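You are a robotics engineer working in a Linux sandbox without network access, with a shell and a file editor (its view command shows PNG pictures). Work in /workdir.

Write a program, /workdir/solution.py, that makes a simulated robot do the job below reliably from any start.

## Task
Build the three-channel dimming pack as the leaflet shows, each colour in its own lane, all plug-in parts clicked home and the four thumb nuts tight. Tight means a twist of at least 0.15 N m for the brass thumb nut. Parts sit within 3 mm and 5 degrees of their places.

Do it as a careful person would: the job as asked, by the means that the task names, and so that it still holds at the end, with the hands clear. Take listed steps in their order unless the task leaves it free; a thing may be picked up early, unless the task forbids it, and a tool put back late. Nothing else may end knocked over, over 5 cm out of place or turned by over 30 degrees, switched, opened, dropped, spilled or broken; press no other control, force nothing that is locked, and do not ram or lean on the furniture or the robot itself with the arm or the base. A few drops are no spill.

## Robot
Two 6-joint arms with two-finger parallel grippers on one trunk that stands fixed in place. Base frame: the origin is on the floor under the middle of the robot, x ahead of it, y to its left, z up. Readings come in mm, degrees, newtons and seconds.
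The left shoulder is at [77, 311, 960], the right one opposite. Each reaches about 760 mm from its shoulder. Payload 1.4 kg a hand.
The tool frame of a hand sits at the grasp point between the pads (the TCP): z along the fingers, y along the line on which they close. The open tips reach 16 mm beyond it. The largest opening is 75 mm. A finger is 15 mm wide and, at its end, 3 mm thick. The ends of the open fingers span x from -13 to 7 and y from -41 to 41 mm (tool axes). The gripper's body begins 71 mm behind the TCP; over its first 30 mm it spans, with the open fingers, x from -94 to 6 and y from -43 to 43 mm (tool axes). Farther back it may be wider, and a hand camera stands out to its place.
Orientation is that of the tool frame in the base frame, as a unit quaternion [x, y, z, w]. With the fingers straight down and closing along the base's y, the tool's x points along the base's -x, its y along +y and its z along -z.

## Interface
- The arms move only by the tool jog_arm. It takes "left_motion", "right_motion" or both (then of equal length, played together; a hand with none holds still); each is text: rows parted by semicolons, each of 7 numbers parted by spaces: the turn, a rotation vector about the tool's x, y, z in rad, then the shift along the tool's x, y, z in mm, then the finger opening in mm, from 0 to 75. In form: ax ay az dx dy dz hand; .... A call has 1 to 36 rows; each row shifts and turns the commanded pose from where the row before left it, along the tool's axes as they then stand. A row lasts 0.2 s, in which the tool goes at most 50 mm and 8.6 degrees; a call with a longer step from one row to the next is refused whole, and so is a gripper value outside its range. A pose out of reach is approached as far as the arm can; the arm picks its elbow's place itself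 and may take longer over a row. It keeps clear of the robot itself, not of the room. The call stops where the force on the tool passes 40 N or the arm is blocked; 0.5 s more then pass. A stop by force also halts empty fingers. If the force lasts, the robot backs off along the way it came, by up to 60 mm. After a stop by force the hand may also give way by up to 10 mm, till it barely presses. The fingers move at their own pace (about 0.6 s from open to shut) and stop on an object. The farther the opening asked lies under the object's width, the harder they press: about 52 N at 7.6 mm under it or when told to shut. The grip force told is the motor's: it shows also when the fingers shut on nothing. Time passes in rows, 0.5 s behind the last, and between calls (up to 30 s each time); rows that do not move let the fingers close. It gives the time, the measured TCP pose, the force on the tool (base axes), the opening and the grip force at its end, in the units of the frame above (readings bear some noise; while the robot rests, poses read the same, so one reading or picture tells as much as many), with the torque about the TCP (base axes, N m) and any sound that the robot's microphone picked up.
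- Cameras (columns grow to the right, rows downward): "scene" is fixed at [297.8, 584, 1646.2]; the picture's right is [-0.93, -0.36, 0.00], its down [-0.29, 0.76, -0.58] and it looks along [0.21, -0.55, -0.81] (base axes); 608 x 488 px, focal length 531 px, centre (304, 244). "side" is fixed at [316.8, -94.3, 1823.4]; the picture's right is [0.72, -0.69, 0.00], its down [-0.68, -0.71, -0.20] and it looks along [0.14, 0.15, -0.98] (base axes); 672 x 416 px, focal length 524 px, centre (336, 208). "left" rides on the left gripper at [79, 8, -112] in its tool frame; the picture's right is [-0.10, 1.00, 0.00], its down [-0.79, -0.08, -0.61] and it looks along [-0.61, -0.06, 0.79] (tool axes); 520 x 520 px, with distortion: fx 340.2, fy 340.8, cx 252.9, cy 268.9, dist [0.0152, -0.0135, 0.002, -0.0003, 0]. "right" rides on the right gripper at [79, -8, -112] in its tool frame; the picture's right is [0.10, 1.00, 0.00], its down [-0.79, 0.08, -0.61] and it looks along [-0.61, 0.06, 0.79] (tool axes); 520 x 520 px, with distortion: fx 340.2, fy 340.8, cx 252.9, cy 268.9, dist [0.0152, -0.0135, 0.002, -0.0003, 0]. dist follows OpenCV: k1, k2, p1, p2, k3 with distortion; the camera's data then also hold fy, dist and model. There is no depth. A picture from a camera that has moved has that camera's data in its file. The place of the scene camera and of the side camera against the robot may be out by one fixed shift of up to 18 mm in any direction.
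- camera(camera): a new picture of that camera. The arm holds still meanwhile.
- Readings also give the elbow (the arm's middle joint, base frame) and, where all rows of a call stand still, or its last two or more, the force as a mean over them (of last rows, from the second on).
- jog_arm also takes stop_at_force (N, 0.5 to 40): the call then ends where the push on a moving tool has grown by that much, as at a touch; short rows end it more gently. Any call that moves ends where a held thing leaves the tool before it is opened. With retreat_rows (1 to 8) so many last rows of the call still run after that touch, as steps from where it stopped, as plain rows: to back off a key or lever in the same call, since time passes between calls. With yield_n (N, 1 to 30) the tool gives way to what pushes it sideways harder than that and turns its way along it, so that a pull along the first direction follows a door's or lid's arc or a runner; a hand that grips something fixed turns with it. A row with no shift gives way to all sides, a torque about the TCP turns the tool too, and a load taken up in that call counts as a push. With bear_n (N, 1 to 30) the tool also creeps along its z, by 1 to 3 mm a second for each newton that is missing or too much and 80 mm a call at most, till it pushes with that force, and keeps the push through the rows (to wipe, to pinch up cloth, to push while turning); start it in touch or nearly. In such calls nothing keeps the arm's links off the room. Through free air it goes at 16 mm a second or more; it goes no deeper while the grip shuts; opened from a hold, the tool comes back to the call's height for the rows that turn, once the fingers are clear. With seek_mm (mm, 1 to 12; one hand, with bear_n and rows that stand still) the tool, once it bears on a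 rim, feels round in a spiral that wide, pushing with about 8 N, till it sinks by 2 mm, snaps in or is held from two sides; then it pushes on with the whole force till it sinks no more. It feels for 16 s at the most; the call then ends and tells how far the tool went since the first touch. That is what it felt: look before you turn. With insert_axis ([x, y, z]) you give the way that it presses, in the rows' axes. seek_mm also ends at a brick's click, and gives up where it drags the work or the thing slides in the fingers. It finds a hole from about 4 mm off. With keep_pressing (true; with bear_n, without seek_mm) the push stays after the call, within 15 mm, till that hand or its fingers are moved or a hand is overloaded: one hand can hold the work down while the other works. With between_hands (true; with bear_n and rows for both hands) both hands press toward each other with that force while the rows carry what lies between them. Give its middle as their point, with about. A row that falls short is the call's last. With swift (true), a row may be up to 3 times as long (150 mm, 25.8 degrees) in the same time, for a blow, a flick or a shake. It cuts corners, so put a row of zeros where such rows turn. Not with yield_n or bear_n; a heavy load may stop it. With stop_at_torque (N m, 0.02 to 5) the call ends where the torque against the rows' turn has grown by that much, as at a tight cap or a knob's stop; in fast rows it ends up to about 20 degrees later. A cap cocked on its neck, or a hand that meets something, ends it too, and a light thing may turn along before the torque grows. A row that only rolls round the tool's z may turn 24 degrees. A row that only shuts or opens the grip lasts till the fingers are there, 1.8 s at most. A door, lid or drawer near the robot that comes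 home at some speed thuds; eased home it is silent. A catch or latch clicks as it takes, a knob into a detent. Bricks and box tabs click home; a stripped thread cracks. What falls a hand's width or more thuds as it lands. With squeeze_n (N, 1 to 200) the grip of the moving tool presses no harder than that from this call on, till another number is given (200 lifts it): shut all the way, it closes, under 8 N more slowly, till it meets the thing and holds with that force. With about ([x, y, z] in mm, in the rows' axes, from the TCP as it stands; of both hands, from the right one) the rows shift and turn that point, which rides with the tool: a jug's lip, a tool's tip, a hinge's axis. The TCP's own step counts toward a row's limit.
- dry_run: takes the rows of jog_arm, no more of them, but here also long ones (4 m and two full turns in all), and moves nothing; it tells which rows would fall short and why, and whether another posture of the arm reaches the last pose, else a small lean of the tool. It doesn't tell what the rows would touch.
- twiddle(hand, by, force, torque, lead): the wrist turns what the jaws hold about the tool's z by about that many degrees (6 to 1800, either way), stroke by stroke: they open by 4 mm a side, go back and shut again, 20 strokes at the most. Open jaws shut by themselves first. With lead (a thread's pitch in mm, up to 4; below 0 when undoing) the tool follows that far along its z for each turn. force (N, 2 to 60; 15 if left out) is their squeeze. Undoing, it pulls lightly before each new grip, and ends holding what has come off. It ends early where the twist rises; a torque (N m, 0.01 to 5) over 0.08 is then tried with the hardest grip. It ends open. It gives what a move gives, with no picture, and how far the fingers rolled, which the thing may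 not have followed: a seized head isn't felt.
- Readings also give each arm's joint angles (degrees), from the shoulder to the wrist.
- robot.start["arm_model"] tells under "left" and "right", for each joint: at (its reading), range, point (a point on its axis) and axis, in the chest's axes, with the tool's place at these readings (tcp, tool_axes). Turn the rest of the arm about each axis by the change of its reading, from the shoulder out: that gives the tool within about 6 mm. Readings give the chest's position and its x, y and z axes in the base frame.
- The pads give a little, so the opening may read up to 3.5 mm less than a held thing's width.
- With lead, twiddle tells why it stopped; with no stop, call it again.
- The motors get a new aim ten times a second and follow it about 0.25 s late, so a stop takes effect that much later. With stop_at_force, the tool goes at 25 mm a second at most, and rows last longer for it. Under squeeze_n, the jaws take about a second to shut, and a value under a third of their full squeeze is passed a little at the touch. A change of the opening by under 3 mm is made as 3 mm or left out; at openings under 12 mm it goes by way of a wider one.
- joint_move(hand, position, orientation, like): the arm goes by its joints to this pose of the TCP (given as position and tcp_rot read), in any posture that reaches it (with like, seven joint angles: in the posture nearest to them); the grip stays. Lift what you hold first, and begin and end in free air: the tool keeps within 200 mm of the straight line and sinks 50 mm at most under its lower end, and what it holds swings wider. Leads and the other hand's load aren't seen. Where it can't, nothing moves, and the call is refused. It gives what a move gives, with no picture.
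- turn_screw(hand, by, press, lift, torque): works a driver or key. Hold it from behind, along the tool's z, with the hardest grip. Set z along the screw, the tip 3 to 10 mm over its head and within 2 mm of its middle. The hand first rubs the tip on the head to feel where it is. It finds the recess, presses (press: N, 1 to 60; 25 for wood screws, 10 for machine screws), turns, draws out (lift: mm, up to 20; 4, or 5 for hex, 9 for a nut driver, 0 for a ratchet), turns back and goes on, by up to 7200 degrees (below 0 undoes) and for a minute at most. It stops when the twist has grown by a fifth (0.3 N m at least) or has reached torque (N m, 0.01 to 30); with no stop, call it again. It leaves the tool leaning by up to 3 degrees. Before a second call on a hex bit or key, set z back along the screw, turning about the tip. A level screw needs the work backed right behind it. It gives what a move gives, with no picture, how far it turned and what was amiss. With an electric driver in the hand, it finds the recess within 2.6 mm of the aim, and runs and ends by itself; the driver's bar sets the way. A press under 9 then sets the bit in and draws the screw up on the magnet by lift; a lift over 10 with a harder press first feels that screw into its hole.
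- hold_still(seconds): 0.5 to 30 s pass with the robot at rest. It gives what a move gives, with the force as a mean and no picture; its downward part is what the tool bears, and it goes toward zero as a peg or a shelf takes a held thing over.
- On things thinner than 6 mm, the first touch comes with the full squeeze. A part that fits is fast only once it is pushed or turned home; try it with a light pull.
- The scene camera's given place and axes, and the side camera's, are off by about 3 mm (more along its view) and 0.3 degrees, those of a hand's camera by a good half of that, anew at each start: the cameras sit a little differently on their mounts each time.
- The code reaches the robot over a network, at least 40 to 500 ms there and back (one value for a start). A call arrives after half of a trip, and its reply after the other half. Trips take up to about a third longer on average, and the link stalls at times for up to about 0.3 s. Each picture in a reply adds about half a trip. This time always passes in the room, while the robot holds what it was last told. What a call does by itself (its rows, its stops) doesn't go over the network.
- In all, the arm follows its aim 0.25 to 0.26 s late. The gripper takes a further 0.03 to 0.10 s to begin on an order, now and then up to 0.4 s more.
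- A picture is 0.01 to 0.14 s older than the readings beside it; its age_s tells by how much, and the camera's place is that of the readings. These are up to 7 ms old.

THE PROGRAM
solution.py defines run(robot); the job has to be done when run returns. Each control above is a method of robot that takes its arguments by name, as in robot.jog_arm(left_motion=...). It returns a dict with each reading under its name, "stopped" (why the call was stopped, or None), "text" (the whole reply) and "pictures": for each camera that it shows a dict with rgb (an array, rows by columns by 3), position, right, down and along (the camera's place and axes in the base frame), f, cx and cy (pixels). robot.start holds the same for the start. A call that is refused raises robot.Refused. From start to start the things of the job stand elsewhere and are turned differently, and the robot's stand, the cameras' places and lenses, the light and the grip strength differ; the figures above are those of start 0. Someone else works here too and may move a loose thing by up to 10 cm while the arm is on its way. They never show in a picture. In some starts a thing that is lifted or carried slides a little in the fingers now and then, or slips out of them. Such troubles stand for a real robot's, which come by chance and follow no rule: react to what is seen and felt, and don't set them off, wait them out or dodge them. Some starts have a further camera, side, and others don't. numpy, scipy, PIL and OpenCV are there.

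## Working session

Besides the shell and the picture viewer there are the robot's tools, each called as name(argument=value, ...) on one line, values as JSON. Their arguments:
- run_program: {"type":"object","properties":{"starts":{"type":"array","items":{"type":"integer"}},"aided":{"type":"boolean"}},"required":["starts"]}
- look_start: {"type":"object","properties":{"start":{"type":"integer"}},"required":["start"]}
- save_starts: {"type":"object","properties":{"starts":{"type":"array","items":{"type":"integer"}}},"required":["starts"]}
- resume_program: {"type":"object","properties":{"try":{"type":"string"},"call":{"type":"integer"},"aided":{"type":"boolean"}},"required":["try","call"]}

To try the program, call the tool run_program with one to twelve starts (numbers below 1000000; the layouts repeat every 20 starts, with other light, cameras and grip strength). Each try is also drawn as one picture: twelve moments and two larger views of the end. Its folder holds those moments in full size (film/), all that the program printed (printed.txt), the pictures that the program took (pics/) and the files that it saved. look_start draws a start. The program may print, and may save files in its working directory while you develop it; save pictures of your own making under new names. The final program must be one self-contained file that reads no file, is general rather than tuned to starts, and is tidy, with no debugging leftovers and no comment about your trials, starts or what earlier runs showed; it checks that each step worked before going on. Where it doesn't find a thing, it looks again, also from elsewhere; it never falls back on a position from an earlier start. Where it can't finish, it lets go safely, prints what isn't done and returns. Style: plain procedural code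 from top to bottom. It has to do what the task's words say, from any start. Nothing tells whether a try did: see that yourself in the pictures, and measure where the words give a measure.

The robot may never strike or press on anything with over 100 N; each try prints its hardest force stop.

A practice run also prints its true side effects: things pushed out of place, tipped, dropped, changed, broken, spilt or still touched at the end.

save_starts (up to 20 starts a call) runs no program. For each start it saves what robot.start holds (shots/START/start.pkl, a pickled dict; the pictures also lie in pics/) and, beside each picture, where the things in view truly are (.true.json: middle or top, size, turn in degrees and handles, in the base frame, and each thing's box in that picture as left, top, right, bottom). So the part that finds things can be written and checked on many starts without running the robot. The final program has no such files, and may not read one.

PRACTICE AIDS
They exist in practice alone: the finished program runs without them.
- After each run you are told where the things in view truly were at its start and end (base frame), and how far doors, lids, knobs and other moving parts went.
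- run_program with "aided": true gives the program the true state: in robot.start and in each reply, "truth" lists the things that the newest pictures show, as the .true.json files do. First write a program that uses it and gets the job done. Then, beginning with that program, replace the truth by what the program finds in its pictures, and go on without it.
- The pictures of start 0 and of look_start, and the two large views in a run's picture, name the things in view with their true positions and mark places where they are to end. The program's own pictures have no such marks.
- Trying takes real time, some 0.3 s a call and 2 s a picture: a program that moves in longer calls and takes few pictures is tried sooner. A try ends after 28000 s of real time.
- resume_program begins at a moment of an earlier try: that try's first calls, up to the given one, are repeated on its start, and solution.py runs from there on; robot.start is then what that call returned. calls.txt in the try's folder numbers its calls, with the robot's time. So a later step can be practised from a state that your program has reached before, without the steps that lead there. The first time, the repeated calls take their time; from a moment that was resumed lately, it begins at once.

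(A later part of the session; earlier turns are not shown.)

```bash
cd /workdir; cat src/60* src/65*
```

```text
# ---------------------------------------------------------------------------------------------------- calibration

USUAL_TERMS = np.r_[0, -.65, np.zeros(5), .05, .035, .4, .48, np.zeros(10)] * DEG
TERM_SPREAD = np.r_[np.array([.5, .4, .6, 2.5, 1.5, 3, .005, .015, .02, .08, .08, .005]) * DEG,
                    1.7, 1.2, 1.5, np.full(3, .2 * DEG), 10, 5, 4]
PLAY = np.array([.06, .05, .05, .1, .12, .13]) * DEG
TIPS_SEEM = np.array([.45, 0., 0.])


def case_pose(numbers):
    return frame([*numbers[:2], BOARD_Z], about(2, numbers[2]))


def sighting_errors(numbers, hand, joints, seen):
    """Steps from the case to where an arm's sightings put it. The numbers hold both arms' terms and the case's place."""
    terms = numbers[21 * HANDS.index(hand):][:21]
    return step_between(case_pose(numbers[42:]), true_pose(hand, joints, terms) @ camera_mount(hand, terms) @ seen)


def recalibrate():
    """Fits both arms' errors, their cameras' mounts and the place of the case to all sightings."""
    spreads, start = np.r_[TERM_SPREAD, TERM_SPREAD, 100, 100, .3], np.r_[USUAL_TERMS, USUAL_TERMS, state['numbers'][42:]]
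    sightings = {hand: [np.array(column) for column in zip(*state[hand]['sightings'])] for hand in HANDS}

    def misfit(scaled):
        errors, numbers = [scaled], start + scaled * spreads
        for hand in HANDS:
            if sightings[hand]:
                joints, seen, weights = sightings[hand]
                errors.append((weights @ sighting_errors(numbers, hand, joints, seen)[..., None]).ravel())
            if state[hand]['tips']:
                mount = camera_mount(hand, numbers[21 * HANDS.index(hand):])
                errors.append((carry(mount, [np.median(state[hand]['tips'], 0)])[0] - TIPS_SEEM) / [.25, .25, .45])
        return np.concatenate(errors)

    best = least_squares(misfit, (state['numbers'] - start) / spreads, loss='soft_l1', f_scale=2., max_nfev=10, ftol=1e-4)
    state['numbers'] = start + best.x * spreads
    state['doubt'] = np.linalg.inv(best.jac.T @ best.jac) * np.outer(spreads, spreads)
    state['left']['terms'], state['right']['terms'] = state['numbers'][:21], state['numbers'][21:42]
    state['case'] = state['station'] = case_pose(state['numbers'][42:])


def play_spread(view, point):
    """Covariance of the step by which the joints' play shifts what a view shows at a point."""
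    jacobian = arm_jacobian(view['hand'], view['joints'], point)
    return (jacobian * PLAY ** 2) @ jacobian.T + spread(.25, .04)


def case_spread(view):
    """Covariance of the step by which the case may seem displaced in a view."""
    seen = inverse(view['camera']) @ state['case']
    nudges = np.eye(45) * 1e-5
    slope = np.array([sighting_errors(state['numbers'] + nudge, view['hand'], view['joints'], seen) for nudge in nudges]) / 1e-5
    return slope.T @ state['doubt'] @ slope + play_spread(view, state['case'][:3, 3])


def note_sighting(view, fit):
    covariance = np.linalg.inv(fit['information'] + np.linalg.inv(spread(30, 10))) + play_spread(view, fit['pose'][:3, 3])
    sightings = state[view['hand']]['sightings']
    sightings.append((view['joints'], inverse(view['camera']) @ fit['pose'], np.linalg.inv(np.linalg.cholesky(covariance))))
    del sightings[20:-25]
    recalibrate()
    place_view(view)


def sight_fingers(view):
    """Notes where the camera sees its own open fingers, which ties its mount to the TCP."""
    fit = fit_edges([dict(view, hand=None)], FINGERTIPS, view['tool'], spread(2.5, .1), (), (10, 4, 2.5), 24)
    if fit['match'] > .65:
        state[view['hand']]['tips'].append(carry(inverse(view['camera']), [fit['pose'][:3, 3]])[0])


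def guess_case(view):
    """Poses that the case may have, judged by the largest green patches."""
    red, green, blue = np.moveaxis(view['image'] + 4., -1, 0)
    mask = cv2.morphologyEx(np.uint8((green > 1.2 * red) & (green > 1.1 * blue)), cv2.MORPH_CLOSE, np.ones((7, 7)))
    outlines = sorted(cv2.findContours(mask, cv2.RETR_EXTERNAL, cv2.CHAIN_APPROX_NONE)[0], key=cv2.contourArea)
    guesses = []
    for outline in outlines[:-4:-1]:
        corners = cv2.boxPoints(cv2.minAreaRect(on_level(view, outline[:, 0], BOARD_Z + RIM / 2)[:, :2].astype(np.float32)))
        short, long = sorted((corners[1] - corners[0], corners[2] - corners[1]), key=np.linalg.norm)
        if 150 < np.linalg.norm(long) < 300 and 60 < np.linalg.norm(short) < 190:
            guesses.append(frame([*corners.mean(0), BOARD_Z], about(2, math.atan(-long[0] / (long[1] + 1e-9)))))
    return guesses


def sight_case(view, search=False):
    """Fits the case in a view and learns from it. Tells whether it was found."""
    if search:
        fits = [fit_edges([view], CASE, guess, spread((7, 7, 10), (3, 3, 2)), (), (20, 8, 3), 80) for guess in guess_case(view)]
    else:
        prior = 2 * case_spread(view)
        reach = float(np.clip(3 + 4 * np.sqrt(np.trace(prior[:3, :3])), 6, 30).round())
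        fits = [fit_edges([view], CASE, state['case'], prior, (), (reach, 6, 3)[reach < 10:], 12 if reach < 10 else 60)]
    fit = max(fits, key=lambda fit: fit['match'], default=None)
    if fit is None or fit['count'] < 300 or fit['match'] < .55:
        return False
    note_sighting(view, fit)
    return True


def overviews():
    """Views of the table: from the fixed cameras, and then from a hand held over it."""
    for camera in ('scene', 'side'):
        if camera in state['robot'].start['pictures'] and not state['setbacks']:
            yield look(camera)
    for hand, x, y in itertools.product(HANDS, (500, 380, 620), (0, -150, 150)):
        take_turn(hand)
        yield look_at(hand, [x, y, BOARD_Z], 0., 20 * DEG, 380)


def locate_case():
    """Finds a rough place of the case."""
    for hand in HANDS:
        anchor(hand)
        park(hand)
    guess = next((guess for view in overviews() if view for guess in guess_case(view)), None)
    if guess is None:
        raise Trouble('the case was not found')
    state['case'] = state['station'] = guess
    state['numbers'][42:] = [*guess[:2, 3], rotation_vector(guess[:3, :3])[2]]


def calibrate(hand):
    """Looks at the case from many postures."""
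    if state['setbacks'] and not any(state[other]['sightings'] for other in HANDS):
        locate_case()
    take_turn(hand)
    greys = []
    for turn, slant, distance in ((0, 15, 340), (0, 20, 270), (-45, 25, 260), (-90, 10, 270), (-30, 50, 300), (0, 62, 360),
                                  (30, 50, 240), (90, 10, 270), (45, 25, 260), (0, 0, 230), (0, 35, 200)):
        middle = state['case'][:3, 3]
        view = look_at(hand, middle, bearing(hand, middle) + turn * DEG, slant * DEG, distance, 75.)
        if view:
            sight_fingers(view)
            if not (state[hand]['sightings'] and sight_case(view)):
                sight_case(view, search=True)
            beside = carry(state['case'], np.linspace([-95, -110, -MAT_DROP], [-95, 110, -MAT_DROP], 20))
            greys.extend(sample(view['image'], project(view, beside))[in_sight(view, beside)])
    if len(state[hand]['sightings']) < 5:
        raise Trouble(f'the {hand} camera could not make out the case')
    state[hand]['grey'] = np.median(greys, 0)


def begin(robot):
    state.clear()
    state.update(robot=robot, reply=robot.start, sounds='', parts=[], rack=[], reserved=[], counted=0, setbacks=0,
                 numbers=np.r_[USUAL_TERMS, USUAL_TERMS, np.zeros(3)])
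    for hand in HANDS:
        mount = inverse(read_pose(hand)) @ picture_pose(robot.start['pictures'][hand])
        state[hand] = dict(terms=USUAL_TERMS, droop=np.zeros(6), gap=75., mount=mount, sightings=[], tips=[],
                           aim=arm_joints(hand, read_pose(hand)), anchored=False)
    take_reply(robot.start)


# ---------------------------------------------------------------------------------------------------- recognising parts

HIDDEN = 9
OUTWARD = circle(1, 0, count=16)[:, :2]
LIES = np.array([about(2, yaw * DEG) @ Rotation.align_vectors([UP], [unit(np.array(up, float))])[0].as_matrix()
                 for up in itertools.product((0, 1), (0, 1), (1, 0, -1)) if any(up) for yaw in range(0, 360, 30)])


def colour_labels(view):
    """For each pixel 1 + the index of its colour, 0 for mat and wood, or HIDDEN where the hand is."""
    if 'labels' not in view:
        red, green, blue = np.moveaxis(view['image'] / np.float32(state[view['hand']]['grey']) + .025, -1, 0)
        warm, cool = np.log(red / green), np.log(blue / green)
        masks = dict(white=(cool > -.38) & (np.abs(warm - .11) < .14) & ((cool - warm < -.2) & (green > .3) | (green > 1.35)),
                     yellow=(cool < np.maximum(-.3 - 1.25 * warm, -.85)) & (warm > -.15), blue=cool > .2,
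                     red=warm > .25 - .8 * np.minimum(cool, 0), green=(warm < -.2) & (cool < .08))
        view['labels'] = np.zeros(warm.shape, np.uint8)
        for colour, mask in masks.items():
            mask = cv2.medianBlur(np.uint8(mask), 3)
            for way, size in ((cv2.MORPH_OPEN, 5 if colour == 'white' else 3), (cv2.MORPH_CLOSE, 3)):
                mask = cv2.morphologyEx(mask, way, np.ones((size, size)))
            view['labels'][mask > 0] = 1 + COLOURS.index(colour)
        paint_out(view, view['labels'], [(gripper_shape(round(view['gap']))['solids'], view['tool'])], 3)
    return view['labels']


def paint_out(view, labels, things, margin):
    """Marks the (solids, pose) things, and so many pixels round them, as hidden."""
    for solids, pose in things:
        for points in solids:
            points = carry(pose, points)
            if ((points - view['camera'][:3, 3]) @ view['camera'][:3, 2]).min() > 5:
                outline = cv2.convexHull(np.clip(project(view, points), -3000, 3000).round().astype(np.int32))
                cv2.fillConvexPoly(labels, outline, HIDDEN)
                cv2.polylines(labels, [outline], True, HIDDEN, 2 * margin + 1)
    return labels


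def labels_at(view, labels, points):
    pixels = project(view, points).round().astype(int)
    inside = ((pixels > 1) & (pixels < np.array(labels.shape[::-1]) - 2)).all(-1)
    return np.where(inside, labels[pixels[..., 1] * inside, pixels[..., 0] * inside], HIDDEN)


def outline_map(view, colour, others):
    """Signed distance to the outline of a colour's patches, its slopes, and where something else may hide that outline."""
    labels = paint_out(view, colour_labels(view).copy(), others, 0)
    own = np.uint8(labels == 1 + COLOURS.index(colour))
    hidden = cv2.dilate(np.uint8((labels > 0) & (own == 0)), np.ones((5, 5)))
    hidden[[0, 1, -2, -1]] = hidden[:, [0, 1, -2, -1]] = 1
    for outline in cv2.findContours(own, cv2.RETR_CCOMP, cv2.CHAIN_APPROX_SIMPLE)[0]:
        if cv2.contourArea(outline) < 500:
            cv2.fillPoly(own, [outline], 1)
    outside, inside = (np.minimum(cv2.distanceTransform(mask, cv2.DIST_L2, 5), 99) for mask in (1 - own, own))
    distance = cv2.GaussianBlur(outside - inside + own - .5, (0, 0), 1)
    return np.dstack([distance, *np.gradient(distance)[::-1], np.float32(hidden)])


def fit_outlines(views, maps, body, poses, prior):
    """Slides many poses of a convex body onto the outlines. Gives poses, each view's shifts and misfits, best first."""
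    start, shifts = poses, np.zeros((len(poses), len(views), 3))
    firmness = np.diag(np.r_[np.zeros(6), np.full(3 * len(views), VIEW_SHIFT ** -2 if len(views) > 1 else 1e4)])
    firmness[:6, :6] = np.linalg.inv(prior)
    for stage, blur in enumerate((16, 12, 9, 7, 5, 4, 3, 3, 2.5, 2, 2, 1.5, 1.5, 1.5)):
        moves, errors, seen = [], [], []
        for k, (view, outlines) in enumerate(zip(views, maps)):
            corners = carry(poses, body)
            tips = (project(view, corners) @ OUTWARD.T).argmax(1)
            tips = np.take_along_axis(corners, tips[..., None], 1)
            points = np.concatenate([(tips * share + np.roll(tips, 1, 1) * (1 - share)) for share in (.2, .5, .8)], 1)
            local = carry(inverse(view['camera']), points + shifts[:, k, None])
            found = sample(outlines, project(view, points + shifts[:, k, None]))
            pull = np.concatenate([found[..., 1:3], -(found[..., 1:3] * local[..., :2]).sum(-1, keepdims=True) / local[..., 2:]], -1)
            pull = pull * view['focal'][0] / local[..., 2:] @ view['camera'][:3, :3].T
            moves.append(np.concatenate([pull, np.cross(points - poses[:, None, :3, 3], pull),
                                         np.kron(np.arange(len(views)) == k, pull)], -1))
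            errors.append(found[..., 0])
            seen.append((found[..., 3] < .5) * np.tile(np.linalg.norm(tips - np.roll(tips, 1, 1), axis=-1) + 2, 3))
            seen[-1] /= np.tile(np.linalg.norm(tips - np.roll(tips, 1, 1), axis=-1) + 2, 3).sum(1, keepdims=True)
        moves, errors, seen = (np.concatenate(column, 1) for column in (moves, errors, seen))
        nearness = 1 / (1 + (errors / blur) ** 2)
        misfit = .5 + (seen * (.5 - nearness)).sum(1) / len(views) + .004 * (shifts ** 2).sum(-1).mean(1)
        weighted = np.swapaxes(moves * (40 * seen * nearness ** 2 / blur ** 2)[..., None], 1, 2)
        home = np.hstack([step_between(poses, start), -shifts.reshape(len(poses), -1)])
        damping = np.diag(np.r_[np.zeros(3), np.full(3, 1e4 if stage < 2 else 4), np.zeros(3 * len(views))])
        steps = np.linalg.solve(weighted @ moves + firmness + damping, (home @ firmness)[..., None] - weighted @ errors[..., None])[..., 0]
        order = np.argsort(misfit)[:None if stage < 5 else 50]
        poses, shifts, start = nudged(poses, steps[:, :6])[order], (shifts + steps[:, 6:].reshape(shifts.shape))[order], start[order]
    return poses, shifts, misfit[order]


def shifted(views, shifts):
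    return [dict(view, camera=frame(-shift) @ view['camera'], tool=frame(-shift) @ view['tool']) for view, shift in zip(views, shifts)]


def common_shift(views, point, shifts):
    """The one shift that best stands for the views' own, which count only across their lines of sight."""
    sights = unit(np.array([view['camera'][:3, 3] for view in views]) - point)
    across = np.eye(3) - .97 * sights[:, :, None] * sights[:, None]
    return np.linalg.solve(across.sum(0), (across @ shifts[..., None]).sum(0))[:, 0]


def mark_evidence(views, name, pose, blockers):
    """From -1 to 1: whether the kind's marks show where the pose puts them. 0 where no view faces them."""
    votes, weights = [0.], [.15]
    for view, mark in itertools.product(views, KINDS[name]['marks']):
        spot = carry(pose, [mark])
        facing = unit(view['camera'][:3, 3] - spot[0]) @ pose[:3, 2] * np.sign(mark[2])
        if facing > .2 and in_sight(view, spot, blockers)[0]:
            face = [0, 0, np.clip(mark[2], -12 if name == 'dimmer' else -99, 12 if name == 'dimmer' else 99)]
            around = face + circle(1, 0, count=12) * np.where(KINDS[name]['round'], 5.5, KINDS[name]['size'] / 2 - 2.5)
            plain = np.median(np.log(sample(view['image'], project(view, carry(pose, around))) + 8), 0)
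            near = np.log(sample(view['image'], project(view, carry(pose, mark + circle(.8, 0, count=6)))) + 8)
            votes.append(np.clip((np.abs(near - plain).max() - .42) / .2, -1, 1))
            weights.append(min(facing, .5) ** 2 * 4)
    return float(np.dot(votes, weights) / sum(weights))


def ground_under(point):
    """Height of the mat or the table under a point."""
    local = carry(inverse(state['station']), [point])[0, :2]
    on_mat = ((local > MAT[:, :2].min(0)) & (local < MAT[:, :2].max(0))).all()
    return BOARD_Z - (MAT_DROP if on_mat else TABLE_DROP)


def levelled(name, pose, within=7 * DEG):
    """The pose with a face, or a round body's side, made level; None if it leans more than that."""
    up = pose[2, :3]
    if KINDS[name]['round'] and abs(up[2]) < .7:
        target = unit(up * [1, 1, 0])
    else:
        target = np.sign(up) * (np.arange(3) == np.abs(up).argmax())
    axis = np.cross(target, up)
    return pose @ frame(turn=rotation(unit(axis) * math.asin(np.linalg.norm(axis)))) if up @ target > math.cos(within) else None


def same_lie(name, first, second):
    alike = np.abs((first[:3, :3] * second[:3, :3]).sum(0)) > .94
    return first[:3, 2] @ second[:3, 2] > .94 and (KINDS[name]['round'] or alike.all()) and np.linalg.norm(first[:3, 3] - second[:3, 3]) < 6


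def blockers_of(part=None):
    return [(CASE, state['case'])] + [(other['shape'], other['pose']) for other in state['parts'] if other is not part]


def rising_past(blockers, point):
    """The solids of the blockers that reach about as high as a point, with their poses."""
    return [([points for points in shape['solids'] if carry(pose, points)[:, 2].max() > point[2] - 5], pose)
            for shape, pose in blockers]


def identify(views, colour, point, names):
    """The likeliest part of that colour near the point, as a dict with its kind, pose and score."""
    views = sorted((view for view in views if labels_at(view, colour_labels(view), point) != HIDDEN),
                   key=lambda view: np.linalg.norm(view['camera'][:3, 3] - point))[:6]
    if len(views) < 2:
        return None
    others = [(shape, pose) for shape, pose in blockers_of() if np.linalg.norm(pose[:3, 3] - point) < np.abs(shape['corners']).max() + 80]
    maps = [outline_map(view, colour, rising_past(others, point)) for view in views]
    options = []
    for name in names:
        kept = []
        for pose, shifts, misfit in zip(*fit_outlines(views, maps, KINDS[name]['body'], frame(point, LIES), spread(10, 40))):
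            if len(kept) < 8 and not any(same_lie(name, pose, other) for *_, other in kept):
                kept.append((misfit, name, shifts, pose))
        options += kept
    options.sort(key=lambda option: option[0])
    found = []
    for misfit, name, shifts, pose in [option for option in options if option[0] < options[0][0] + .15][:8]:
        shape, level = KINDS[name]['shape'], levelled(name, pose, 12 * DEG)
        for start, lean in [(pose, 4)] + ([] if level is None else [(level, .3)]):
            fit = fit_edges(shifted(views, shifts), shape, start, spread(1, (lean, lean, 3)), others, (3, 2.5), 6)
            marks = mark_evidence(shifted(views, shifts + fit['shifts']), name, fit['pose'], others)
            placed = frame(common_shift(views, point, shifts + fit['shifts'])) @ fit['pose']
            sunk = ground_under(placed[:3, 3]) - carry(placed, shape['corners'])[:, 2].min()
            resting = lean < 1 and -4 < sunk < 7
            placed = raised(placed, max(.5 * sunk * resting, sunk - 1))
            found.append(dict(kind=name, colour=colour, shape=shape, pose=placed, resting=resting,
                              #D marks=marks, misfit=misfit, match=fit['match'], sunk=sunk,
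                              score=fit['match'] - misfit + .15 * marks + .06 * resting - .02 * max(sunk - 4, 0)))
    found.sort(key=lambda part: -part['score'])
    rivals = [part['score'] for part in found if part['kind'] != found[0]['kind'] or part['pose'][:3, 2] @ found[0]['pose'][:3, 2] < .8]
    return dict(found[0], lead=found[0]['score'] - max(rivals, default=-1))


def strange_spots(views, grid, known, open_floor=True):
    """Points of a grid, with their colours, where the views agree on something that is not known yet. Clearest first."""
    points = grid.reshape(-1, 3)
    votes = np.zeros((HIDDEN + 1, len(points)), np.float32)
    for view in views:
        votes[labels_at(view, paint_out(view, colour_labels(view).copy(), known, 4), points), np.arange(len(points))] += 1
    spots = []
    for index, colour in enumerate(COLOURS):
        share = open_floor * (votes[index + 1] / (votes[:HIDDEN].sum(0) + .7)).reshape(grid.shape[:3])
        share = cv2.GaussianBlur(share, (0, 0), .8).ravel() * bool(missing(colour))
        places, share = points[share > .42], share[share > .42]
        while len(places):
            middle = places[share.argmax()]
            for _ in range(4):
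                near = np.linalg.norm(places - middle, axis=1) < (13 if colour == 'yellow' else 20)
                middle = np.average(places[near], 0, (share[near] - .4) ** 2)
            spots.append((share.max() + near.sum() / 500, colour, middle))
            rest = (np.linalg.norm((places - middle)[:, :2], axis=1) > (17 if colour == 'yellow' else 25)) & (share < share.max())
            places, share = places[rest], share[rest]
    return [spot[1:] for spot in sorted(spots, key=lambda spot: -spot[0])]


def lattice(xs, ys, zs):
    return np.stack(np.meshgrid(np.arange(*xs, 4.), np.arange(*ys, 4.), zs, indexing='ij'), -1)


def spots_on_table(views):
    grid = lattice((-244, 230), (-500, 500), np.array([5, 16, 25, 34]) - TABLE_DROP)
    open_floor = (grid[..., 0] < 132) | (np.abs(grid[..., 1] + 10) > 255) & (grid[..., 1] < 430)
    known = [([block(136, 236, -MAT_DROP, RIM)], state['case'])] + obstacles()[2:]
    return strange_spots(views, carry(state['station'], grid), known, open_floor)


def spots_in_case(views):
    heights = np.array([8, 16]) + RIM + 3 if fitted_at(PLATE_SEAT) else np.array([7, 15, 23, 31, 39])
    grid = carry(state['case'], lattice((-68, 69), (-116, 117), heights))
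    return strange_spots(views, grid, rising_past(blockers_of(), grid[0, 0, 0]))
```

```bash
cd /workdir; cat src/68* src/70*
```

```text
# ---------------------------------------------------------------------------------------------------- keeping stock

QUANTITIES = dict(outlet=3, fuse=3, dimmer=1, nut=4, lens=1, knob=1)


def parts_of(name, colour=None):
    return [part for part in state['parts'] if part['kind'] == name and colour in (None, part['colour'])]


def loose(parts):
    return [part for part in parts if not part.get('fitted')]


def fitted_at(seat):
    """The part that has been fitted at a seat of the case, or None."""
    place = (state['case'] @ seat)[:3, 3]
    return next((part for part in state['parts'] if part.get('fitted') and np.linalg.norm(part['pose'][:3, 3] - place) < 3), None)


def forget(part):
    state['parts'] = [other for other in state['parts'] if other is not part]


def missing(colour):
    """The kinds of which a part of this colour has not been found."""
    return [name for name in KINDS if colour in KINDS[name]['colours'] and len(parts_of(name, colour)) < QUANTITIES[name]]


def nearer_hand(point):
    return min(HANDS, key=lambda hand: np.linalg.norm(SHOULDER[hand] - point))


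def close_views(hand, point, angles=((-55, 40), (0, 10), (55, 40)), distance=195):
    take_turn(hand)
    views = [look_at(hand, point, bearing(hand, point) + turn * DEG, slant * DEG, distance, 75.) for turn, slant in angles]
    return [view for view in views if view]


def examine(colour, point, names):
    """Identifies a part from close by, with more views of its top where it could lie either way."""
    hand = nearer_hand(point)
    views = close_views(hand, point)
    part = identify(views, colour, point, names)
    for turn in (0, 180, 90, 270):
        if not part or part['score'] < -.15 or part['lead'] > .1 and part['score'] > .3:
            break
        top = part['pose'][:3, 2]
        view = look_at(hand, part['pose'][:3, 3], math.atan2(-top[1], -top[0]) + turn * DEG, 55 * DEG, 195, 75.)
        views += [view] if view else []
        part = identify(views, colour, part['pose'][:3, 3], names) or part
    #D log('  examined',part and brief(part),len(views),'views')
    return dict(part, examined=True) if part and part['score'] > 0 else None


def look_closely(part):
    """What a close look makes of a part that is only roughly known; None if nothing is there."""
    if part.get('examined'):
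        return part
    forget(part)
    colour = part['colour']
    names = [name for name in KINDS if name == part['kind'] or not part.get('staged') and colour in KINDS[name]['colours']
             and (name in missing(colour) or loose(parts_of(name, colour)))]
    found = examine(colour, part['pose'][:3, 3], names)
    if found and found['kind'] not in missing(colour):
        forget(min(loose(parts_of(found['kind'], colour)), key=lambda other: (other.get('examined', False), other['score'])))
    if found:
        state['parts'].append(dict(part, **found))
        return state['parts'][-1]


def take_stock(views, spots):
    """Adds the parts that are not known yet and lie at one of the spots."""
    for closely in (False, True):
        for colour, point in spots(views)[:12 if closely else 40]:
            taken = any(np.linalg.norm(part['pose'][:3, 3] - point) < 13 for part in state['parts'])
            if missing(colour) and not taken:
                part = examine(colour, point, missing(colour)) if closely else identify(views, colour, point, missing(colour))
                if part and (closely or part['score'] > .25 and (part['lead'] > .1 or part['kind'] != 'dimmer')):
                    state['parts'].append(part)
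                    #D log('  found',brief(part))
        if not any(map(missing, COLOURS)):
            return


def guess_plate(view):
    """Poses that the plate may have, judged by its red and blue rings."""
    eye, rings, guesses = view['camera'][:3, 3], {'red': [], 'blue': []}, []
    for colour in rings:
        mask = np.uint8(colour_labels(view) == 1 + COLOURS.index(colour))
        for outline in cv2.findContours(mask, cv2.RETR_LIST, cv2.CHAIN_APPROX_NONE)[0]:
            points = on_level(view, outline[:, 0], BOARD_Z + 15)
            radii = np.linalg.norm(points - points.mean(0), axis=1)
            if 13 < radii.mean() < 26 and radii.std() < 2.5:
                rings[colour].append(points.mean(0))
    for red, blue in itertools.product(*rings.values()):
        if 100 < np.linalg.norm(red - blue) < 155:
            middle = eye + ((red + blue) / 2 - eye) * 2 * LANES[0] / np.linalg.norm(red - blue)
            guesses.append(frame(middle, about(2, math.atan2(blue[0] - red[0], red[1] - blue[1]))) @ frame([35, 0, 0]))
    return guesses


def find_plate(views):
    fits = [fit_edges([view], PLATE, guess, prior, (), reaches, tries) for view in views for guess in guess_plate(view)
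            for prior, reaches, tries in ((spread(4, 1), (10, 4, 2.5), 30), (spread(8, (6, 10, 2)), (24, 6, 2.5), 150))]
    fit = max(fits, key=lambda fit: fit['match'] * min(fit['count'] / 300, 1), default=None)
    if fit and fit['match'] > .5:
        state['parts'].append(dict(kind='plate', colour='black', shape=PLATE, pose=fit['pose'], resting=False))
        state['rack'] = state['rack'] or [carry(inverse(state['station']) @ fit['pose'], block(132, 232, -20, -3))]
        #D log('  found',brief(state['parts'][-1]),fit['match'],fit['count'])


def survey(hand, spots):
    take_turn(hand)
    views = []
    for x, y, turn, slant in spots:
        point = carry(state['station'], [[x, y, -MAT_DROP]])[0]
        views.append(look_at(hand, point, bearing(hand, point) + turn * DEG, slant * DEG, 300, 75.))
    return [view for view in views if view]


def search():
    """Looks over the whole mat with both hands, and into the case if something is still missing then."""
    near, far = ((-165, -45, 25), (-165, 45, 25), (-70, 0, 5)), ((50, -35, 30), (50, 35, 30))
    views = survey('right', [(x, y, turn, slant) for y in (-330, -170) for x, turn, slant in near + far[:1]])
    views += survey('left', [(x, y, turn, slant) for y in (0, 170, 340) for x, turn, slant in near + far * (y > 0)])
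    if not parts_of('plate'):
        find_plate(views)
    take_stock(views, spots_on_table)
    if state['counted'] and (any(map(missing, COLOURS)) or not parts_of('plate')):
        middle = state['case'][:3, 3]
        views = close_views(nearer_hand(middle), middle, ((-60, 25), (0, 5), (0, 35), (60, 25)), 290)
        if not parts_of('plate'):
            find_plate(views)
        take_stock(views, spots_in_case)
    state['counted'] = len(state['parts'])


# ---------------------------------------------------------------------------------------------------- choosing grasps

PINCH = np.array([-1., 0., 8.])
PAD = np.array([[x, 0, z] for x in np.arange(-7.5, 6, 1.5) for z in np.arange(-9, 14, 1.5)])
HALF_TURN = frame(turn=about(2, np.array([0, math.pi])))
OPENING, APPROACH, NO = 9., 26., -1e3


def grasps_of(name):
    """Tool poses in a part's frame, with the widths gripped, a merit, and a family that tells axis and angle."""
    if ('grasps', name) not in state:
        size, is_round, found = KINDS[name]['size'], KINDS[name]['round'], []
        for axis in (1,) if is_round else (1, 0):
            half = np.array([3.5 if is_round else size[1 - axis] / 2, size[2] / 2])
            offsets = [(u, 0, v) for u in np.arange(-6, 7, 2) for v in np.arange(-4, 5) * max(half[1] / 4, 2)]
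            angles = np.repeat(np.arange(-180, 180, 4), len(offsets))
            poses = frame(np.tile(offsets, (90, 1)), tool_turn(0., angles * DEG)) @ frame(-PINCH)
            pads = carry(poses, PAD)[..., ::2]
            touch = (np.abs(pads) < half - .7).all(-1)
            share = touch.sum(1) * 1.5 ** 2 / min(170, 4 * (half - .7).prod())
            middle = (pads * touch[..., None]).sum(1) / np.maximum(touch.sum(1), 1)[:, None]
            merit = 2 * np.minimum(share, 1) - np.abs(middle) @ [.1, .03] - .4 * (size[axis] < 15)
            keep = share > .36
            found.append((frame(turn=about(2, (1 - axis) * math.pi / 2)) @ poses[keep], np.full(keep.sum(), size[axis]),
                          merit[keep], angles[keep] + 1000 * axis))
        state['grasps', name] = dict(zip(('poses', 'widths', 'merits', 'families'), map(np.concatenate, zip(*found))))
    return state['grasps', name]


def symmetries(name):
    return frame(turn=about(2, np.arange(0, 360, 12) * DEG)) if KINDS[name]['round'] else HALF_TURN


def room_at(poses, gaps, tops):
    """Clearance of the open hand at each pose, over a height map or else over level ground at height 0."""
    room = np.zeros(len(poses))
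    for gap in np.unique(gaps):
        points = hand_points(gap)
        for chunk in np.array_split(np.flatnonzero(gaps == gap), 1 + len(poses) // 2000):
            room[chunk] = clearance(tops, poses[chunk], points) if tops is not None else (poses[chunk, 2, :3] @ points.T).min(1) + poses[chunk, 2, 3]
    return room


def ease(hand, poses, gaps, tops, wanted=True):
    """How well the hand can take each pose: about 0 at best, NO where it can't. Without a hand, reach is not checked."""
    scores, gaps = np.full(poses.shape[:-2], NO), np.broadcast_to(gaps, poses.shape[:-2])
    able = (poses[..., 2, 2] < -.55) & (np.abs(poses[..., 2, 1]) < .8) & wanted
    slack = np.full(able.sum(), 99.)
    if hand:
        slack = np.minimum(joint_slack(hand, poses[able]), joint_slack(hand, raised(poses[able], APPROACH)))
    able[able], slack = slack > 2, slack[slack > 2]
    room = room_at(poses[able], gaps[able], tops)
    merit = -np.maximum(1 - slack / 12, 0) ** 2 - np.maximum(1 - room / 4, 0) - .8 * (1 + poses[able][:, 2, 2])
    scores[able] = np.where(room > 1.2, merit, NO)
    return scores


def ease_at_seat(hand, poses, gaps, tops, wanted):
    """The same where a part is fitted: there the camera should look from above, and the arm should be short."""
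    tilt = np.arcsin(-poses[..., 2, 0].clip(-1, 1)) / DEG
    reach = np.linalg.norm(poses[..., :2, 3] - SHOULDER[hand][:2], axis=-1)
    return ease(hand, poses, gaps, tops, wanted) - np.maximum((tilt - 12) / 20, 0) ** 2 - np.maximum((reach - 400) / 160, 0) ** 2


def best_of_families(scores, families, count):
    """Indices of the best feasible grasps, one of each family, spread over the families."""
    order = np.argsort(-scores)
    order = order[scores[order] > NO / 2]
    order = order[np.sort(np.unique(families[order], return_index=True)[1])]
    return order if len(order) <= count else order[np.sort(np.unique(families[order] // 16, return_index=True)[1])][:count]


def grounded(name, turn):
    """The part with that turn, its lowest point at height 0."""
    return raised(frame(turn=turn), -(turn[..., 2, :] @ KINDS[name]['shape']['corners'].T).min(-1))


def setting_down(name, rest):
    """For each grasp: how well it sets the part down in a resting pose, and the tool's pose for that.

    Where the hand can't lean far enough, the part is let go a little tipped and falls the rest of the way.
    """
    grasps = grasps_of(name)
    axes = (rest @ grasps['poses'])[:, :3, 1]
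    tips = np.array([0, 3, -3, 6, -6, 9, -9, 12, -12, 15, -15])[:, None] * DEG
    turns = rotation((tips[..., None] * axes).reshape(-1, 3)).reshape(len(tips), -1, 3, 3) @ rest[:3, :3]
    tools = raised(grounded(name, turns), .6) @ grasps['poses']
    scores = ease(None, tools, grasps['widths'] + OPENING, None, np.abs(axes[:, 2]) < .1) - (tips / (11 * DEG)) ** 2
    return scores.max(0), np.take_along_axis(tools, scores.argmax(0)[None, :, None, None], 0)[0]


def free_places(part):
    """Frames on the mat, turned every way, with nothing close by."""
    spots = np.array([[x, y, -MAT_DROP] for x in np.arange(-170, 90, 26) for y in np.arange(-350, 350, 28)])
    spots = frame(carry(state['station'], spots))
    tops = height_map(obstacles([part]) + state['reserved'], 4)
    spots = spots[clearance(tops, spots, np.vstack([circle(radius, 1, count=16) for radius in (0, 14, 28)])) > 0]
    return (spots[:, None] @ frame(turn=about(2, np.arange(0, 360, 20) * DEG))).reshape(-1, 4, 4)


def plan_staging(part, now, rest, wanted, tops):
    """The best way to set the part down, in a resting pose, where a wanted grasp can take it up again."""
    grasps, places = grasps_of(part['kind']), free_places(part)
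    gaps = grasps['widths'] + OPENING
    setting, tools = setting_down(part['kind'], rest)
    takes, puts = np.full(len(places), NO), []
    for hand in HANDS:
        for turned in rest @ HALF_TURN:
            scores = wanted[hand] + grasps['merits'] + ease(None, turned @ grasps['poses'], gaps, None, wanted[hand] > NO / 2)
            for k in best_of_families(scores, grasps['families'], 5):
                takes = np.maximum(takes, scores[k] + ease(hand, places @ turned @ grasps['poses'][k], gaps[k], tops, takes < scores[k]))
    for hand in HANDS:
        scores = now[hand].max(0) + grasps['merits'] + setting
        for k in best_of_families(scores, grasps['families'], 6):
            total = scores[k] + takes + ease(hand, places @ tools[k], gaps[k], tops, takes > NO / 2)
            total -= np.linalg.norm(places[:, :3, 3] - part['pose'][:3, 3], axis=1) / 1500
            puts.append((total.max(), hand, k, places[total.argmax()]))
    score, hand, k, place = max(puts, key=lambda put: put[0], default=(NO,) * 4)
    if score < NO / 2:
        return None
    turned = symmetries(part['kind'])[now[hand][:, k].argmax()]
    return dict(score=score, hand=hand, turned=turned, grasp=grasps['poses'][k], width=grasps['widths'][k],
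                release=place @ tools[k] @ inverse(grasps['poses'][k]), rest=place @ rest)


def ways_to_take(name, pose, tops):
    """For each hand: how well each grasp takes the part up, for each of its symmetries.

    After a setback the scores are shuffled a little, so that another way gets its turn.
    """
    grasps, turns = grasps_of(name), symmetries(name)[:, None]
    whim = .3 * min(state['setbacks'], 3) * np.random.default_rng(state['setbacks']).normal(size=(2, 80))
    return {hand: ease(hand, pose @ turns @ grasps['poses'], grasps['widths'] + OPENING, tops)
            + whim[k, (grasps['families'] + 180) // 20] for k, hand in enumerate(HANDS)}


def plan_on_side(part, now, tops):
    """A way to lay the part on a side from which it can be stood upright."""
    name = part['kind']
    uprighting = dict.fromkeys(HANDS, setting_down(name, grounded(name, np.eye(3)))[0])
    plans = [plan_staging(part, now, grounded(name, about(axis, side * math.pi / 2)), uprighting, tops)
             for axis in ((1,) if KINDS[name]['round'] else (0, 1)) for side in (-1, 1)]
    return max(filter(None, plans), key=lambda plan: plan['score'], default=None)


def plan_aside(part):
    """A way to move a part to a free place, upright if that can be had.

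    Where no grasp fits, the part is taken farther from the robot than its middle, or askew so that the closing
    fingers turn it.
    """
    name, tops = part['kind'], height_map(obstacles([part]))
    steep = grasps_of(name)['poses'][:, 2, 2] < -.99
    twists = (0,) if KINDS[name]['round'] else (0, 15, -15, 30, -30)
    for shift, twist in sorted(itertools.product((0, 3, 6, 9), twists), key=lambda way: 4 * way[0] + abs(way[1])):
        turned = nudged(part['pose'], [0, 0, 0, 0, 0, twist * DEG])
        now = ways_to_take(name, frame([shift, 0, 0]) @ turned, tops)
        if max(scores.max() for scores in now.values()) < NO / 2:
            continue
        plan = (plan_staging(part, now, grounded(name, np.eye(3)), dict.fromkeys(HANDS, np.where(steep, 0, NO)), tops)
                or plan_on_side(part, now, tops)
                or plan_staging(part, now, grounded(name, turned[:3, :3]), dict.fromkeys(HANDS, 0. * steep), tops))
        if plan:
            held = turned @ plan['turned']
            return dict(plan, turned=inverse(part['pose']) @ held, grasp=frame(shift * held[0, :3]) @ plan['grasp'],
                        askew=shift + abs(twist) * KINDS[name]['size'].max() * DEG)


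def plan_move(part, seat):
    """How to bring a part to its seat, or a step nearer to it: a plan with a release pose is such a step."""
    name, grasps = part['kind'], grasps_of(part['kind'])
    turns, tops = symmetries(name)[:, None], height_map(obstacles([part]))
    now = ways_to_take(name, part['pose'], tops)
    on_axis = (np.abs(grasps['families'] - 1008) <= 12) & (np.abs(carry(grasps['poses'], [PINCH])[:, 0, 0]) < 1)
    margin = (2, 3.5)[state['setbacks'] % 2] * (name in SOCKETS)
    there = {hand: ease_at_seat(hand, seat @ turns @ grasps['poses'], grasps['widths'] + 5, tops + margin, on_axis | (name != 'nut'))
             for hand in HANDS}
    if name == 'nut':
        there = {hand: scores + np.minimum((scores > NO / 2).sum(0) - 13, 0) / 5 for hand, scores in there.items()}
    totals = {hand: now[hand].max(0) + there[hand].max(0) + grasps['merits'] for hand in HANDS}
    hand = max(HANDS, key=lambda hand: totals[hand].max())
    k = totals[hand].argmax()
    direct = dict(score=totals[hand][k], hand=hand, turned=turns[now[hand][:, k].argmax(), 0], grasp=grasps['poses'][k],
                  width=grasps['widths'][k], seat=seat @ turns[there[hand][:, k].argmax(), 0])
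    ideal = max((there[hand] + grasps['merits']).max() for hand in HANDS)
    if direct['score'] > -1.5 and there[hand][:, k].max() + grasps['merits'][k] > ideal - .9:
        return direct
    plan = plan_staging(part, now, grounded(name, np.eye(3)), {hand: there[hand].max(0) for hand in HANDS}, tops)
    if direct['score'] > -1.5 and not (plan and plan['score'] > 1 and not part.get('staged')):
        return direct
    plan = plan or plan_on_side(part, now, tops)
    return direct if direct['score'] > NO / 2 and (not plan or part.get('staged', 0) > 3) else plan
```

```bash
cd /workdir; cat src/75* src/80* src/84*
```

```text
# ---------------------------------------------------------------------------------------------------- handling parts

RUN_UP, LIGHT_GRIP, FULL_GRIP = 18., 12, 200


def turned_spread(turn, covariance):
    """A covariance given in a frame's axes, in outer axes."""
    both = np.kron(np.eye(2), turn)
    return both @ covariance @ both.T


def refit(view, part, pose, *priors):
    """The pose at which one view shows a part, or None. Each further prior is looser, and has to fit clearly better."""
    others = [(shape, place) for shape, place in blockers_of(part)
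              if np.linalg.norm(place[:3, 3] - pose[:3, 3]) < np.abs(shape['corners']).max() + 80]
    if part['kind'] == 'plate':
        fit = fit_edges([view], PLATE, pose, priors[-1], (), (14, 5, 2.5), 40)
        #D log('    refit plate match %.2f n %d'%(fit['match'],fit['count']),step_between(pose,fit['pose'])/U6)
        return fit['pose'] if fit['match'] > .45 else None
    in_front = rising_past(others, pose[:3, 3]) if 'grip' not in part else []
    outlines, body, fits = [outline_map(view, part['colour'], in_front)], KINDS[part['kind']]['body'], []
    for rank, prior in enumerate(priors):
        guess = fit_outlines([view], outlines, body, pose[None], prior)[0][0]
        for fit in (fit_edges([view], part['shape'], pose, prior, others, (10, 4, 2.5), 24),
                    fit_edges([view], part['shape'], pose, prior, others, (4, 2.5), 1, guess)):
            misfit = fit_outlines([view], outlines, body, fit['pose'][None], spread(.01, .01))[2][0]
            fits.append(dict(fit, score=fit['match'] - misfit - .12 * rank))
    fit = max(fits, key=lambda fit: fit['score'])
    labels = labels_at(view, colour_labels(view), carry(fit['pose'], .6 * body))
    coloured = (labels == 1 + COLOURS.index(part['colour'])).sum() / max((labels != HIDDEN).sum(), 1)
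    #D log('    refit',part['kind'],np.array([f['score'] for f in fits]),'match %.2f n %d col %.2f'%(fit['match'],fit['count'],coloured),step_between(pose,fit['pose'])/U6)
    return fit['pose'] if fit['match'] > (.35 if coloured > .5 else .55) else None


def check_grip(view, doubt=.25):
    """Makes sure that the part is still held, and measures whether it has slid in the fingers.

    One view tells little about depth, so a change along the line of sight counts only together with one across it.
    """
    part, turn = state[view['hand']]['held'], view['tool'][:3, :3]
    if abs(view['gap'] - part['gap']) > 3:
        raise Trouble(f'the {part["kind"]} has slipped')
    steady = turned_spread(turn, spread(doubt, (.1, 2 * doubt, .1)))
    slid = turned_spread(turn, spread((1.5, doubt, 1.5), (.1, 6, .1))) + spread((0, 0, 3), 0)
    before = view['tool'] @ part['grip']
    pose = refit(view, part, before, steady, slid)
    if pose is not None:
        shift, sight = (pose - before)[:3, 3], unit((before - view['camera'])[:3, 3])
        depth = shift @ sight * sight
        trusted = 1 if np.linalg.norm(shift - depth) > 1.5 else .5 if doubt > .5 else 0
        part['grip'] = inverse(view['tool']) @ frame((trusted - 1) * depth) @ pose


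def creep(hand, goal, within=.6, pace=.3):
    """Goes straight to a goal close by, and settles there."""
    for _ in range(3):
        if np.linalg.norm(tool_pose(hand)[:3, 3] - goal[:3, 3]) > 3:
            follow(hand, straight(hand, tool_pose(hand), goal), pace, learn=.7)
    settle(hand, goal, within)
    #D log('    creep',step_between(tool_pose(hand),goal)/U6)


def pick(part, plan):
    """Takes a part up from where it lies."""
    hand, hold = plan['hand'], plan['turned'] @ plan['grasp']
    take_turn(hand)
    askew = plan.get('askew', 0)
    travel(hand, raised(part['pose'] @ hold, APPROACH), min(plan['width'] + OPENING + askew, 75.))
    doubt = spread((3, 3, 1), (.5, .5, 3)) if part['resting'] else spread((3, 3, 1.5), (2, 2, 3))
    pose = refit(look(hand), part, part['pose'], doubt)
    forget(part)
    if pose is None:
        raise Trouble(f'the {part["kind"]} is no longer there')
    creep(hand, raised(pose @ hold, APPROACH), 1.5)
    creep(hand, pose @ hold, .8)
    gap = set_gap(hand, 0, squeeze_n=LIGHT_GRIP if askew else FULL_GRIP)
    #D log('    shut',gap,'for',plan['width'],reading(hand,'grasp_force'))
    if not -4.5 < gap - plan['width'] < 2.5 + askew:
        raise Trouble(f'the fingers missed the {part["kind"]}')
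    landed = carry(inverse(pose @ hold), [tool_pose(hand)[:3, 3]])[0]
    part.update(pose=pose @ plan['turned'], grip=frame(-landed * [1, 0, 1]) @ inverse(plan['grasp']), gap=gap)
    state[hand]['held'] = part
    follow(hand, straight(hand, tool_pose(hand), raised(pose @ hold, APPROACH)), .3)
    check_grip(look(hand), .9)


def let_go(hand, pose, opening):
    """Opens the fingers, notes where the part stays, and draws the hand up."""
    part = state[hand].pop('held')
    del part['grip']
    part['pose'] = pose
    state['parts'].append(part)
    set_gap(hand, reading(hand, 'finger_gap') + opening)
    follow(hand, straight(hand, tool_pose(hand), raised(tool_pose(hand), APPROACH)), .3)


def set_down(plan):
    """Puts the held part on the mat, to be taken again in another way."""
    hand = plan['hand']
    part = state[hand]['held']
    travel(hand, raised(plan['release'] @ inverse(part['grip']), 14))
    check_grip(look(hand))
    creep(hand, raised(plan['release'] @ inverse(part['grip']), -1.2), 1.5)
    part.update(examined=False, staged=part.get('staged', 0) + 1, resting=True)
    let_go(hand, plan['rest'], OPENING + 3)


def deflection(hand, force, point, torque=(0, 0, 0)):
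    """How far past their place the joints must be aimed to exert a force at a point, and a torque in N mm."""
    return arm_jacobian(hand, read_joints(hand), point).T @ np.r_[force, torque] / STIFFNESS * 1.07


def move_case(pose):
    """Notes that the case, with all that is fitted to it, stands elsewhere."""
    pose = case_pose([*pose[:2, 3], rotation_vector(pose[:3, :3])[2]])
    for part in state['parts']:
        if part.get('fitted'):
            part['pose'] = pose @ inverse(state['case']) @ part['pose']
    state['case'] = pose


def see_case(view):
    """The pose at which a view shows the case, going by the plate once that is on."""
    held, plate = state[view['hand']].get('held'), fitted_at(PLATE_SEAT)
    blockers = blockers_of(plate)[1:] + ([(held['shape'], view['tool'] @ held['grip'])] if held else [])
    shape, place = (PLATE, PLATE_SEAT) if plate else (CASE, np.eye(4))
    for shift, reaches, tries in ((2.5, (10, 5, 3), 20), (8, (30, 8, 3), 150)):
        prior = spread((shift, shift, 2.5), (.4, .4, shift / 3))
        fit = fit_edges([view], shape, state['case'] @ place, prior, blockers, reaches, tries)
        #D log('    case match %.2f n %d'%(fit['match'],fit['count']),step_between(state['case']@place,fit['pose'])/U6)
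        if fit['count'] > 60 and fit['match'] > .52:
            move_case(fit['pose'] @ inverse(place))
            return fit['pose'] @ inverse(place)
    raise Trouble('the case could not be made out')


def come_down(hand, goal, bias, depth=0.):
    """Descends evenly on the goal, aimed off by a bias, and on past it by a depth."""
    joints = straight(hand, raised(nudged(goal, bias), RUN_UP), raised(nudged(goal, bias), -depth))
    top = readings_for(hand, raised(nudged(goal, bias), RUN_UP))
    lag = state[hand]['droop'] + FRICTION * np.clip((joints[-1] - top) / (.8 * DEG), -1, 1)
    rows = [paced(hand, [state[hand]['aim'], top + state[hand]['droop']], .4), paced(hand, np.vstack([top, joints]) + lag, .13)]
    if not play(hand, np.vstack(rows)):
        raise Trouble(f'the {hand} arm was stopped: {state["reply"]["stopped"]}')


def sight_seat(hand, seat):
    """Where one view shows a seat, and the step from there to the held part."""
    view = look(hand)
    check_grip(view)
    seen = (state['case'] if state[hand]['held']['kind'] == 'plate' else see_case(view)) @ seat
    return seen, step_between(seen, view['tool'] @ state[hand]['held']['grip'])


def line_up(hand, seat, height):
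    """Rehearses the descent on a seat, by views that show both part and seat.

    Gives the seat as these views place it, and the bias with which the tool has to be aimed.
    """
    part, seen, bias = state[hand]['held'], state['case'] @ seat, np.zeros(6)
    travel(hand, raised(seen, height + RUN_UP) @ inverse(part['grip']))
    for count in range(1, 6):
        goal = raised(seen, height + 3 * (count == 1)) @ inverse(part['grip'])
        come_down(hand, goal, bias)
        miss = step_between(tool_pose(hand), goal)
        bias += miss * (.9, .55, .45, .45, .45)[count - 1]
        now, off = sight_seat(hand, seat)
        seen = nudged(seen, step_between(seen, now) / min(count, 2))
        #D log('    line_up miss',miss/U6,'off',off/U6)
        if count > 1 and np.linalg.norm(miss[:2]) < 1.3:
            break
    return seen, bias


# ---------------------------------------------------------------------------------------------------- plugging in

MOUTHS = dict(outlet=6.8, fuse=6.8, dimmer=6.8, lens=POST, knob=15.)
ASIDE = 4.2


def snapped():
    return 'snap' in state['sounds'] or 'click' in state['sounds']


def rock(hand, point, force):
    """Bears down lightly and twists to and fro, so that a part finds its way past the chamfers."""
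    joints, start = read_joints(hand), state[hand]['aim']
    push = deflection(hand, -UP, point)
    twist = np.linalg.solve(arm_jacobian(hand, joints, point), np.r_[0, 0, 0, 0, 0, DEG])
    loads = [(.3, 0), (.6, 0), (1, 1.5), (1, 3), (1, 0), (1, -3), (1, -1.5), (1, 2), (1, -1), (1, 0), (.5, 0)]
    play(hand, [start + share * force * push + angle * twist for share, angle in loads])


def press(hand, point, force):
    """Pushes straight down at a point and eases off again. Tells whether something has snapped home."""
    arm, push = state[hand], deflection(hand, -UP, point)
    rest = read_joints(hand) + arm['droop']
    full = rest + force * push
    play(hand, np.vstack([paced(hand, [arm['aim'], full], .6), full, paced(hand, [full, rest + 2 * push], .8)]))
    #D log('    press %.0f'%force,'J2 %.1f'%(force*push[1]/DEG),state['sounds'].strip())
    return snapped()


def press_home(hand, point, again):
    """Presses harder and harder, as far as the arm can keep it up; when it is done again, briefly beyond that."""
    most = min(38., 11.3 * DEG / abs(deflection(hand, -UP, point)[1]))
    #D if not again: return any(press(hand, point, force) for force in [*np.arange(12,most-1,4),most])
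    return any(press(hand, point, share * most) for share in ((1, 1.2, 1.4) if again else (.6, .8, 1)))


def relax(hand):
    """Takes the load off the arm, so that it stays where it is when the fingers open."""
    play(hand, paced(hand, [state[hand]['aim'], read_joints(hand) + state[hand]['droop']], .4))


def gauge_grip(hand, excess):
    """Corrects the held part's depth in the picture, which one view hardly tells, when it seems too high by so much."""
    part, tool = state[hand]['held'], tool_pose(hand)
    sight = unit((tool @ (part['grip'] - camera_mount(hand)))[:3, 3])
    shift = -np.clip(excess, -7, 7) * sight / sight[2]
    part['grip'] = inverse(tool) @ frame(shift) @ tool @ part['grip']
    return shift


def touch_mouth(hand, seat, seen, bias):
    """Sets the held part on the mouth of its seat, a little aside, to feel how deep it lies in the grip."""
    part = state[hand]['held']
    mouth = MOUTHS[part['kind']]
    sides = raised(seen, mouth) @ inverse(part['grip']) @ frame([[0, -ASIDE, 0], [0, ASIDE, 0]])
    side = sides[clearance(height_map(obstacles(), 4), sides, hand_points(part['gap'])).argmax()]
    come_down(hand, raised(side, 3.5), bias, 11.)
    off = sight_seat(hand, seat)[1]
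    #D log('  TOUCH',part['kind'],off/U6,'excess %.1f'%(off[2]-mouth),'tool over aim %.1f'%(tool_pose(hand)[2,3]-side[2,3]))
    if abs(off[:3] @ side[:3, 1]) > 2.3:
        gauge_grip(hand, off[2] - mouth)


def plug_in(plan):
    """Lowers the held part into its seat, feeling round for it if need be, and presses it until it snaps home."""
    hand, seat = plan['hand'], inverse(state['case']) @ plan['seat']
    part = state[hand]['held']
    mouth, presses = MOUTHS[part['kind']], 0
    seen, bias = line_up(hand, seat, mouth + 3.5)
    state['sounds'] = ''
    touch_mouth(hand, seat, seen, bias)
    for attempt, aim in enumerate([np.zeros(3)] * 3 + [*circle(1.2, 0, count=7)[[0, 3, 6, 2, 5, 1, 4]]]):
        if snapped() or presses == 2:
            break
        goal = frame(aim) @ raised(seen, mouth + 3.5) @ inverse(part['grip'])
        if not state[hand]['anchored']:
            travel(hand, raised(goal, RUN_UP))
        come_down(hand, goal, bias, 9.)
        rock(hand, seen[:3, 3], 5.)
        if not snapped():
            seen, off = sight_seat(hand, seat)
            #D log('  LANDED',part['kind'],off/U6,'aim',aim[:2],'tips %.1f'%(carry(inverse(part['grip']),hand_points(part['gap']))[:,2].min()+KINDS[part['kind']]['size'][2]/2))
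            if off[2] > mouth + .7:
                off[:3] += gauge_grip(hand, off[2] - mouth)
            if off[2] < mouth - 1.2 or part['kind'] in SOCKETS and attempt % 4 == 3:
                press_home(hand, seen[:3, 3], presses > 0)
                presses += 1
            bias[:2] -= .6 * np.clip(off[:2] - aim[:2], -3, 3)
    if not snapped():
        raise Trouble(f'the {part["kind"]} did not go home')
    #D log('  HOME',part['kind'],sight_seat(hand, seat)[1]/U6)
    relax(hand)
    part['fitted'] = True
    let_go(hand, state['case'] @ seat, 7)


# ---------------------------------------------------------------------------------------------------- the face plate

HANDLE_SPAN, HANDLE_BAR = 68., 25.


def plate_grasp(plate, *poses):
    """The best grasp across both handles that works with the plate at each of the poses."""
    tilts = np.arange(-20, 46, 3) * DEG
    grasps = frame([4, 0, HANDLE_BAR - 2], tool_turn(0., tilts)) @ frame(-PINCH)
    maps = [height_map(obstacles([plate]) + [(PLATE['solids'], pose)], 1) for pose in poses]
    scores = {hand: sum(ease(hand, pose @ grasps, 75., tops) for pose, tops in zip(poses, maps)) for hand in HANDS}
    hand = max(HANDS, key=lambda hand: scores[hand].max())
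    if scores[hand].max() < NO / 2:
        raise Trouble('the plate is out of reach')
    return dict(hand=hand, turned=np.eye(4), grasp=grasps[scores[hand].argmax()], width=HANDLE_SPAN)


def stir(hand, point, force, radius):
    """Bears down lightly and circles, with a twist to and fro, so that pegs find their holes."""
    joints, arm = read_joints(hand), state[hand]
    rest = joints + arm['droop'] + deflection(hand, -force * UP, point)
    phase = np.arange(1, 33) * 2 * math.pi / 9
    swell = radius * np.sin(np.arange(1, 33) * math.pi / 32) ** .7
    steps = np.column_stack([swell * np.cos(phase), swell * np.sin(phase), np.zeros((32, 3)), swell * np.sin(phase * 1.62) * .3 * DEG])
    play(hand, np.vstack([(arm['aim'] + rest) / 2, rest + steps @ np.linalg.inv(arm_jacobian(hand, joints, point)).T]))


def fit_plate():
    """Lowers the plate over the dimmers' shafts and the studs."""
    if not parts_of('plate'):
        search()
    if not parts_of('plate'):
        raise Trouble('the plate was not found')
    plate = parts_of('plate')[0]
    plan = plate_grasp(plate, plate['pose'], state['case'] @ PLATE_SEAT)
    hand = plan['hand']
    take_turn(hand)
    travel(hand, raised(state['case'] @ PLATE_SEAT @ plan['grasp'], 25.), 75.)
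    see_case(look(hand))
    pick(plate, plan)
    seen, bias = line_up(hand, PLATE_SEAT, 24.)
    come_down(hand, raised(seen, 24.) @ inverse(plate['grip']), bias, 20.)
    for radius in (3, 3, 5, 5, 7, 7, 9, 9, 11):
        off = step_between(seen, tool_pose(hand) @ plate['grip'])
        #D log('  PLATE',off/U6,reading(hand,'wrist_force')); look(hand)
        if off[2] < 2.5:
            break
        stir(hand, seen[:3, 3], 3., radius)
    else:
        raise Trouble('the plate did not go down')
    press(hand, seen[:3, 3], 8.)
    relax(hand)
    #D log('  PLATE END',step_between(seen, tool_pose(hand) @ plate['grip'])/U6)
    plate['fitted'] = True
    let_go(hand, state['case'] @ PLATE_SEAT, 9)
    see_case(look(hand))
```

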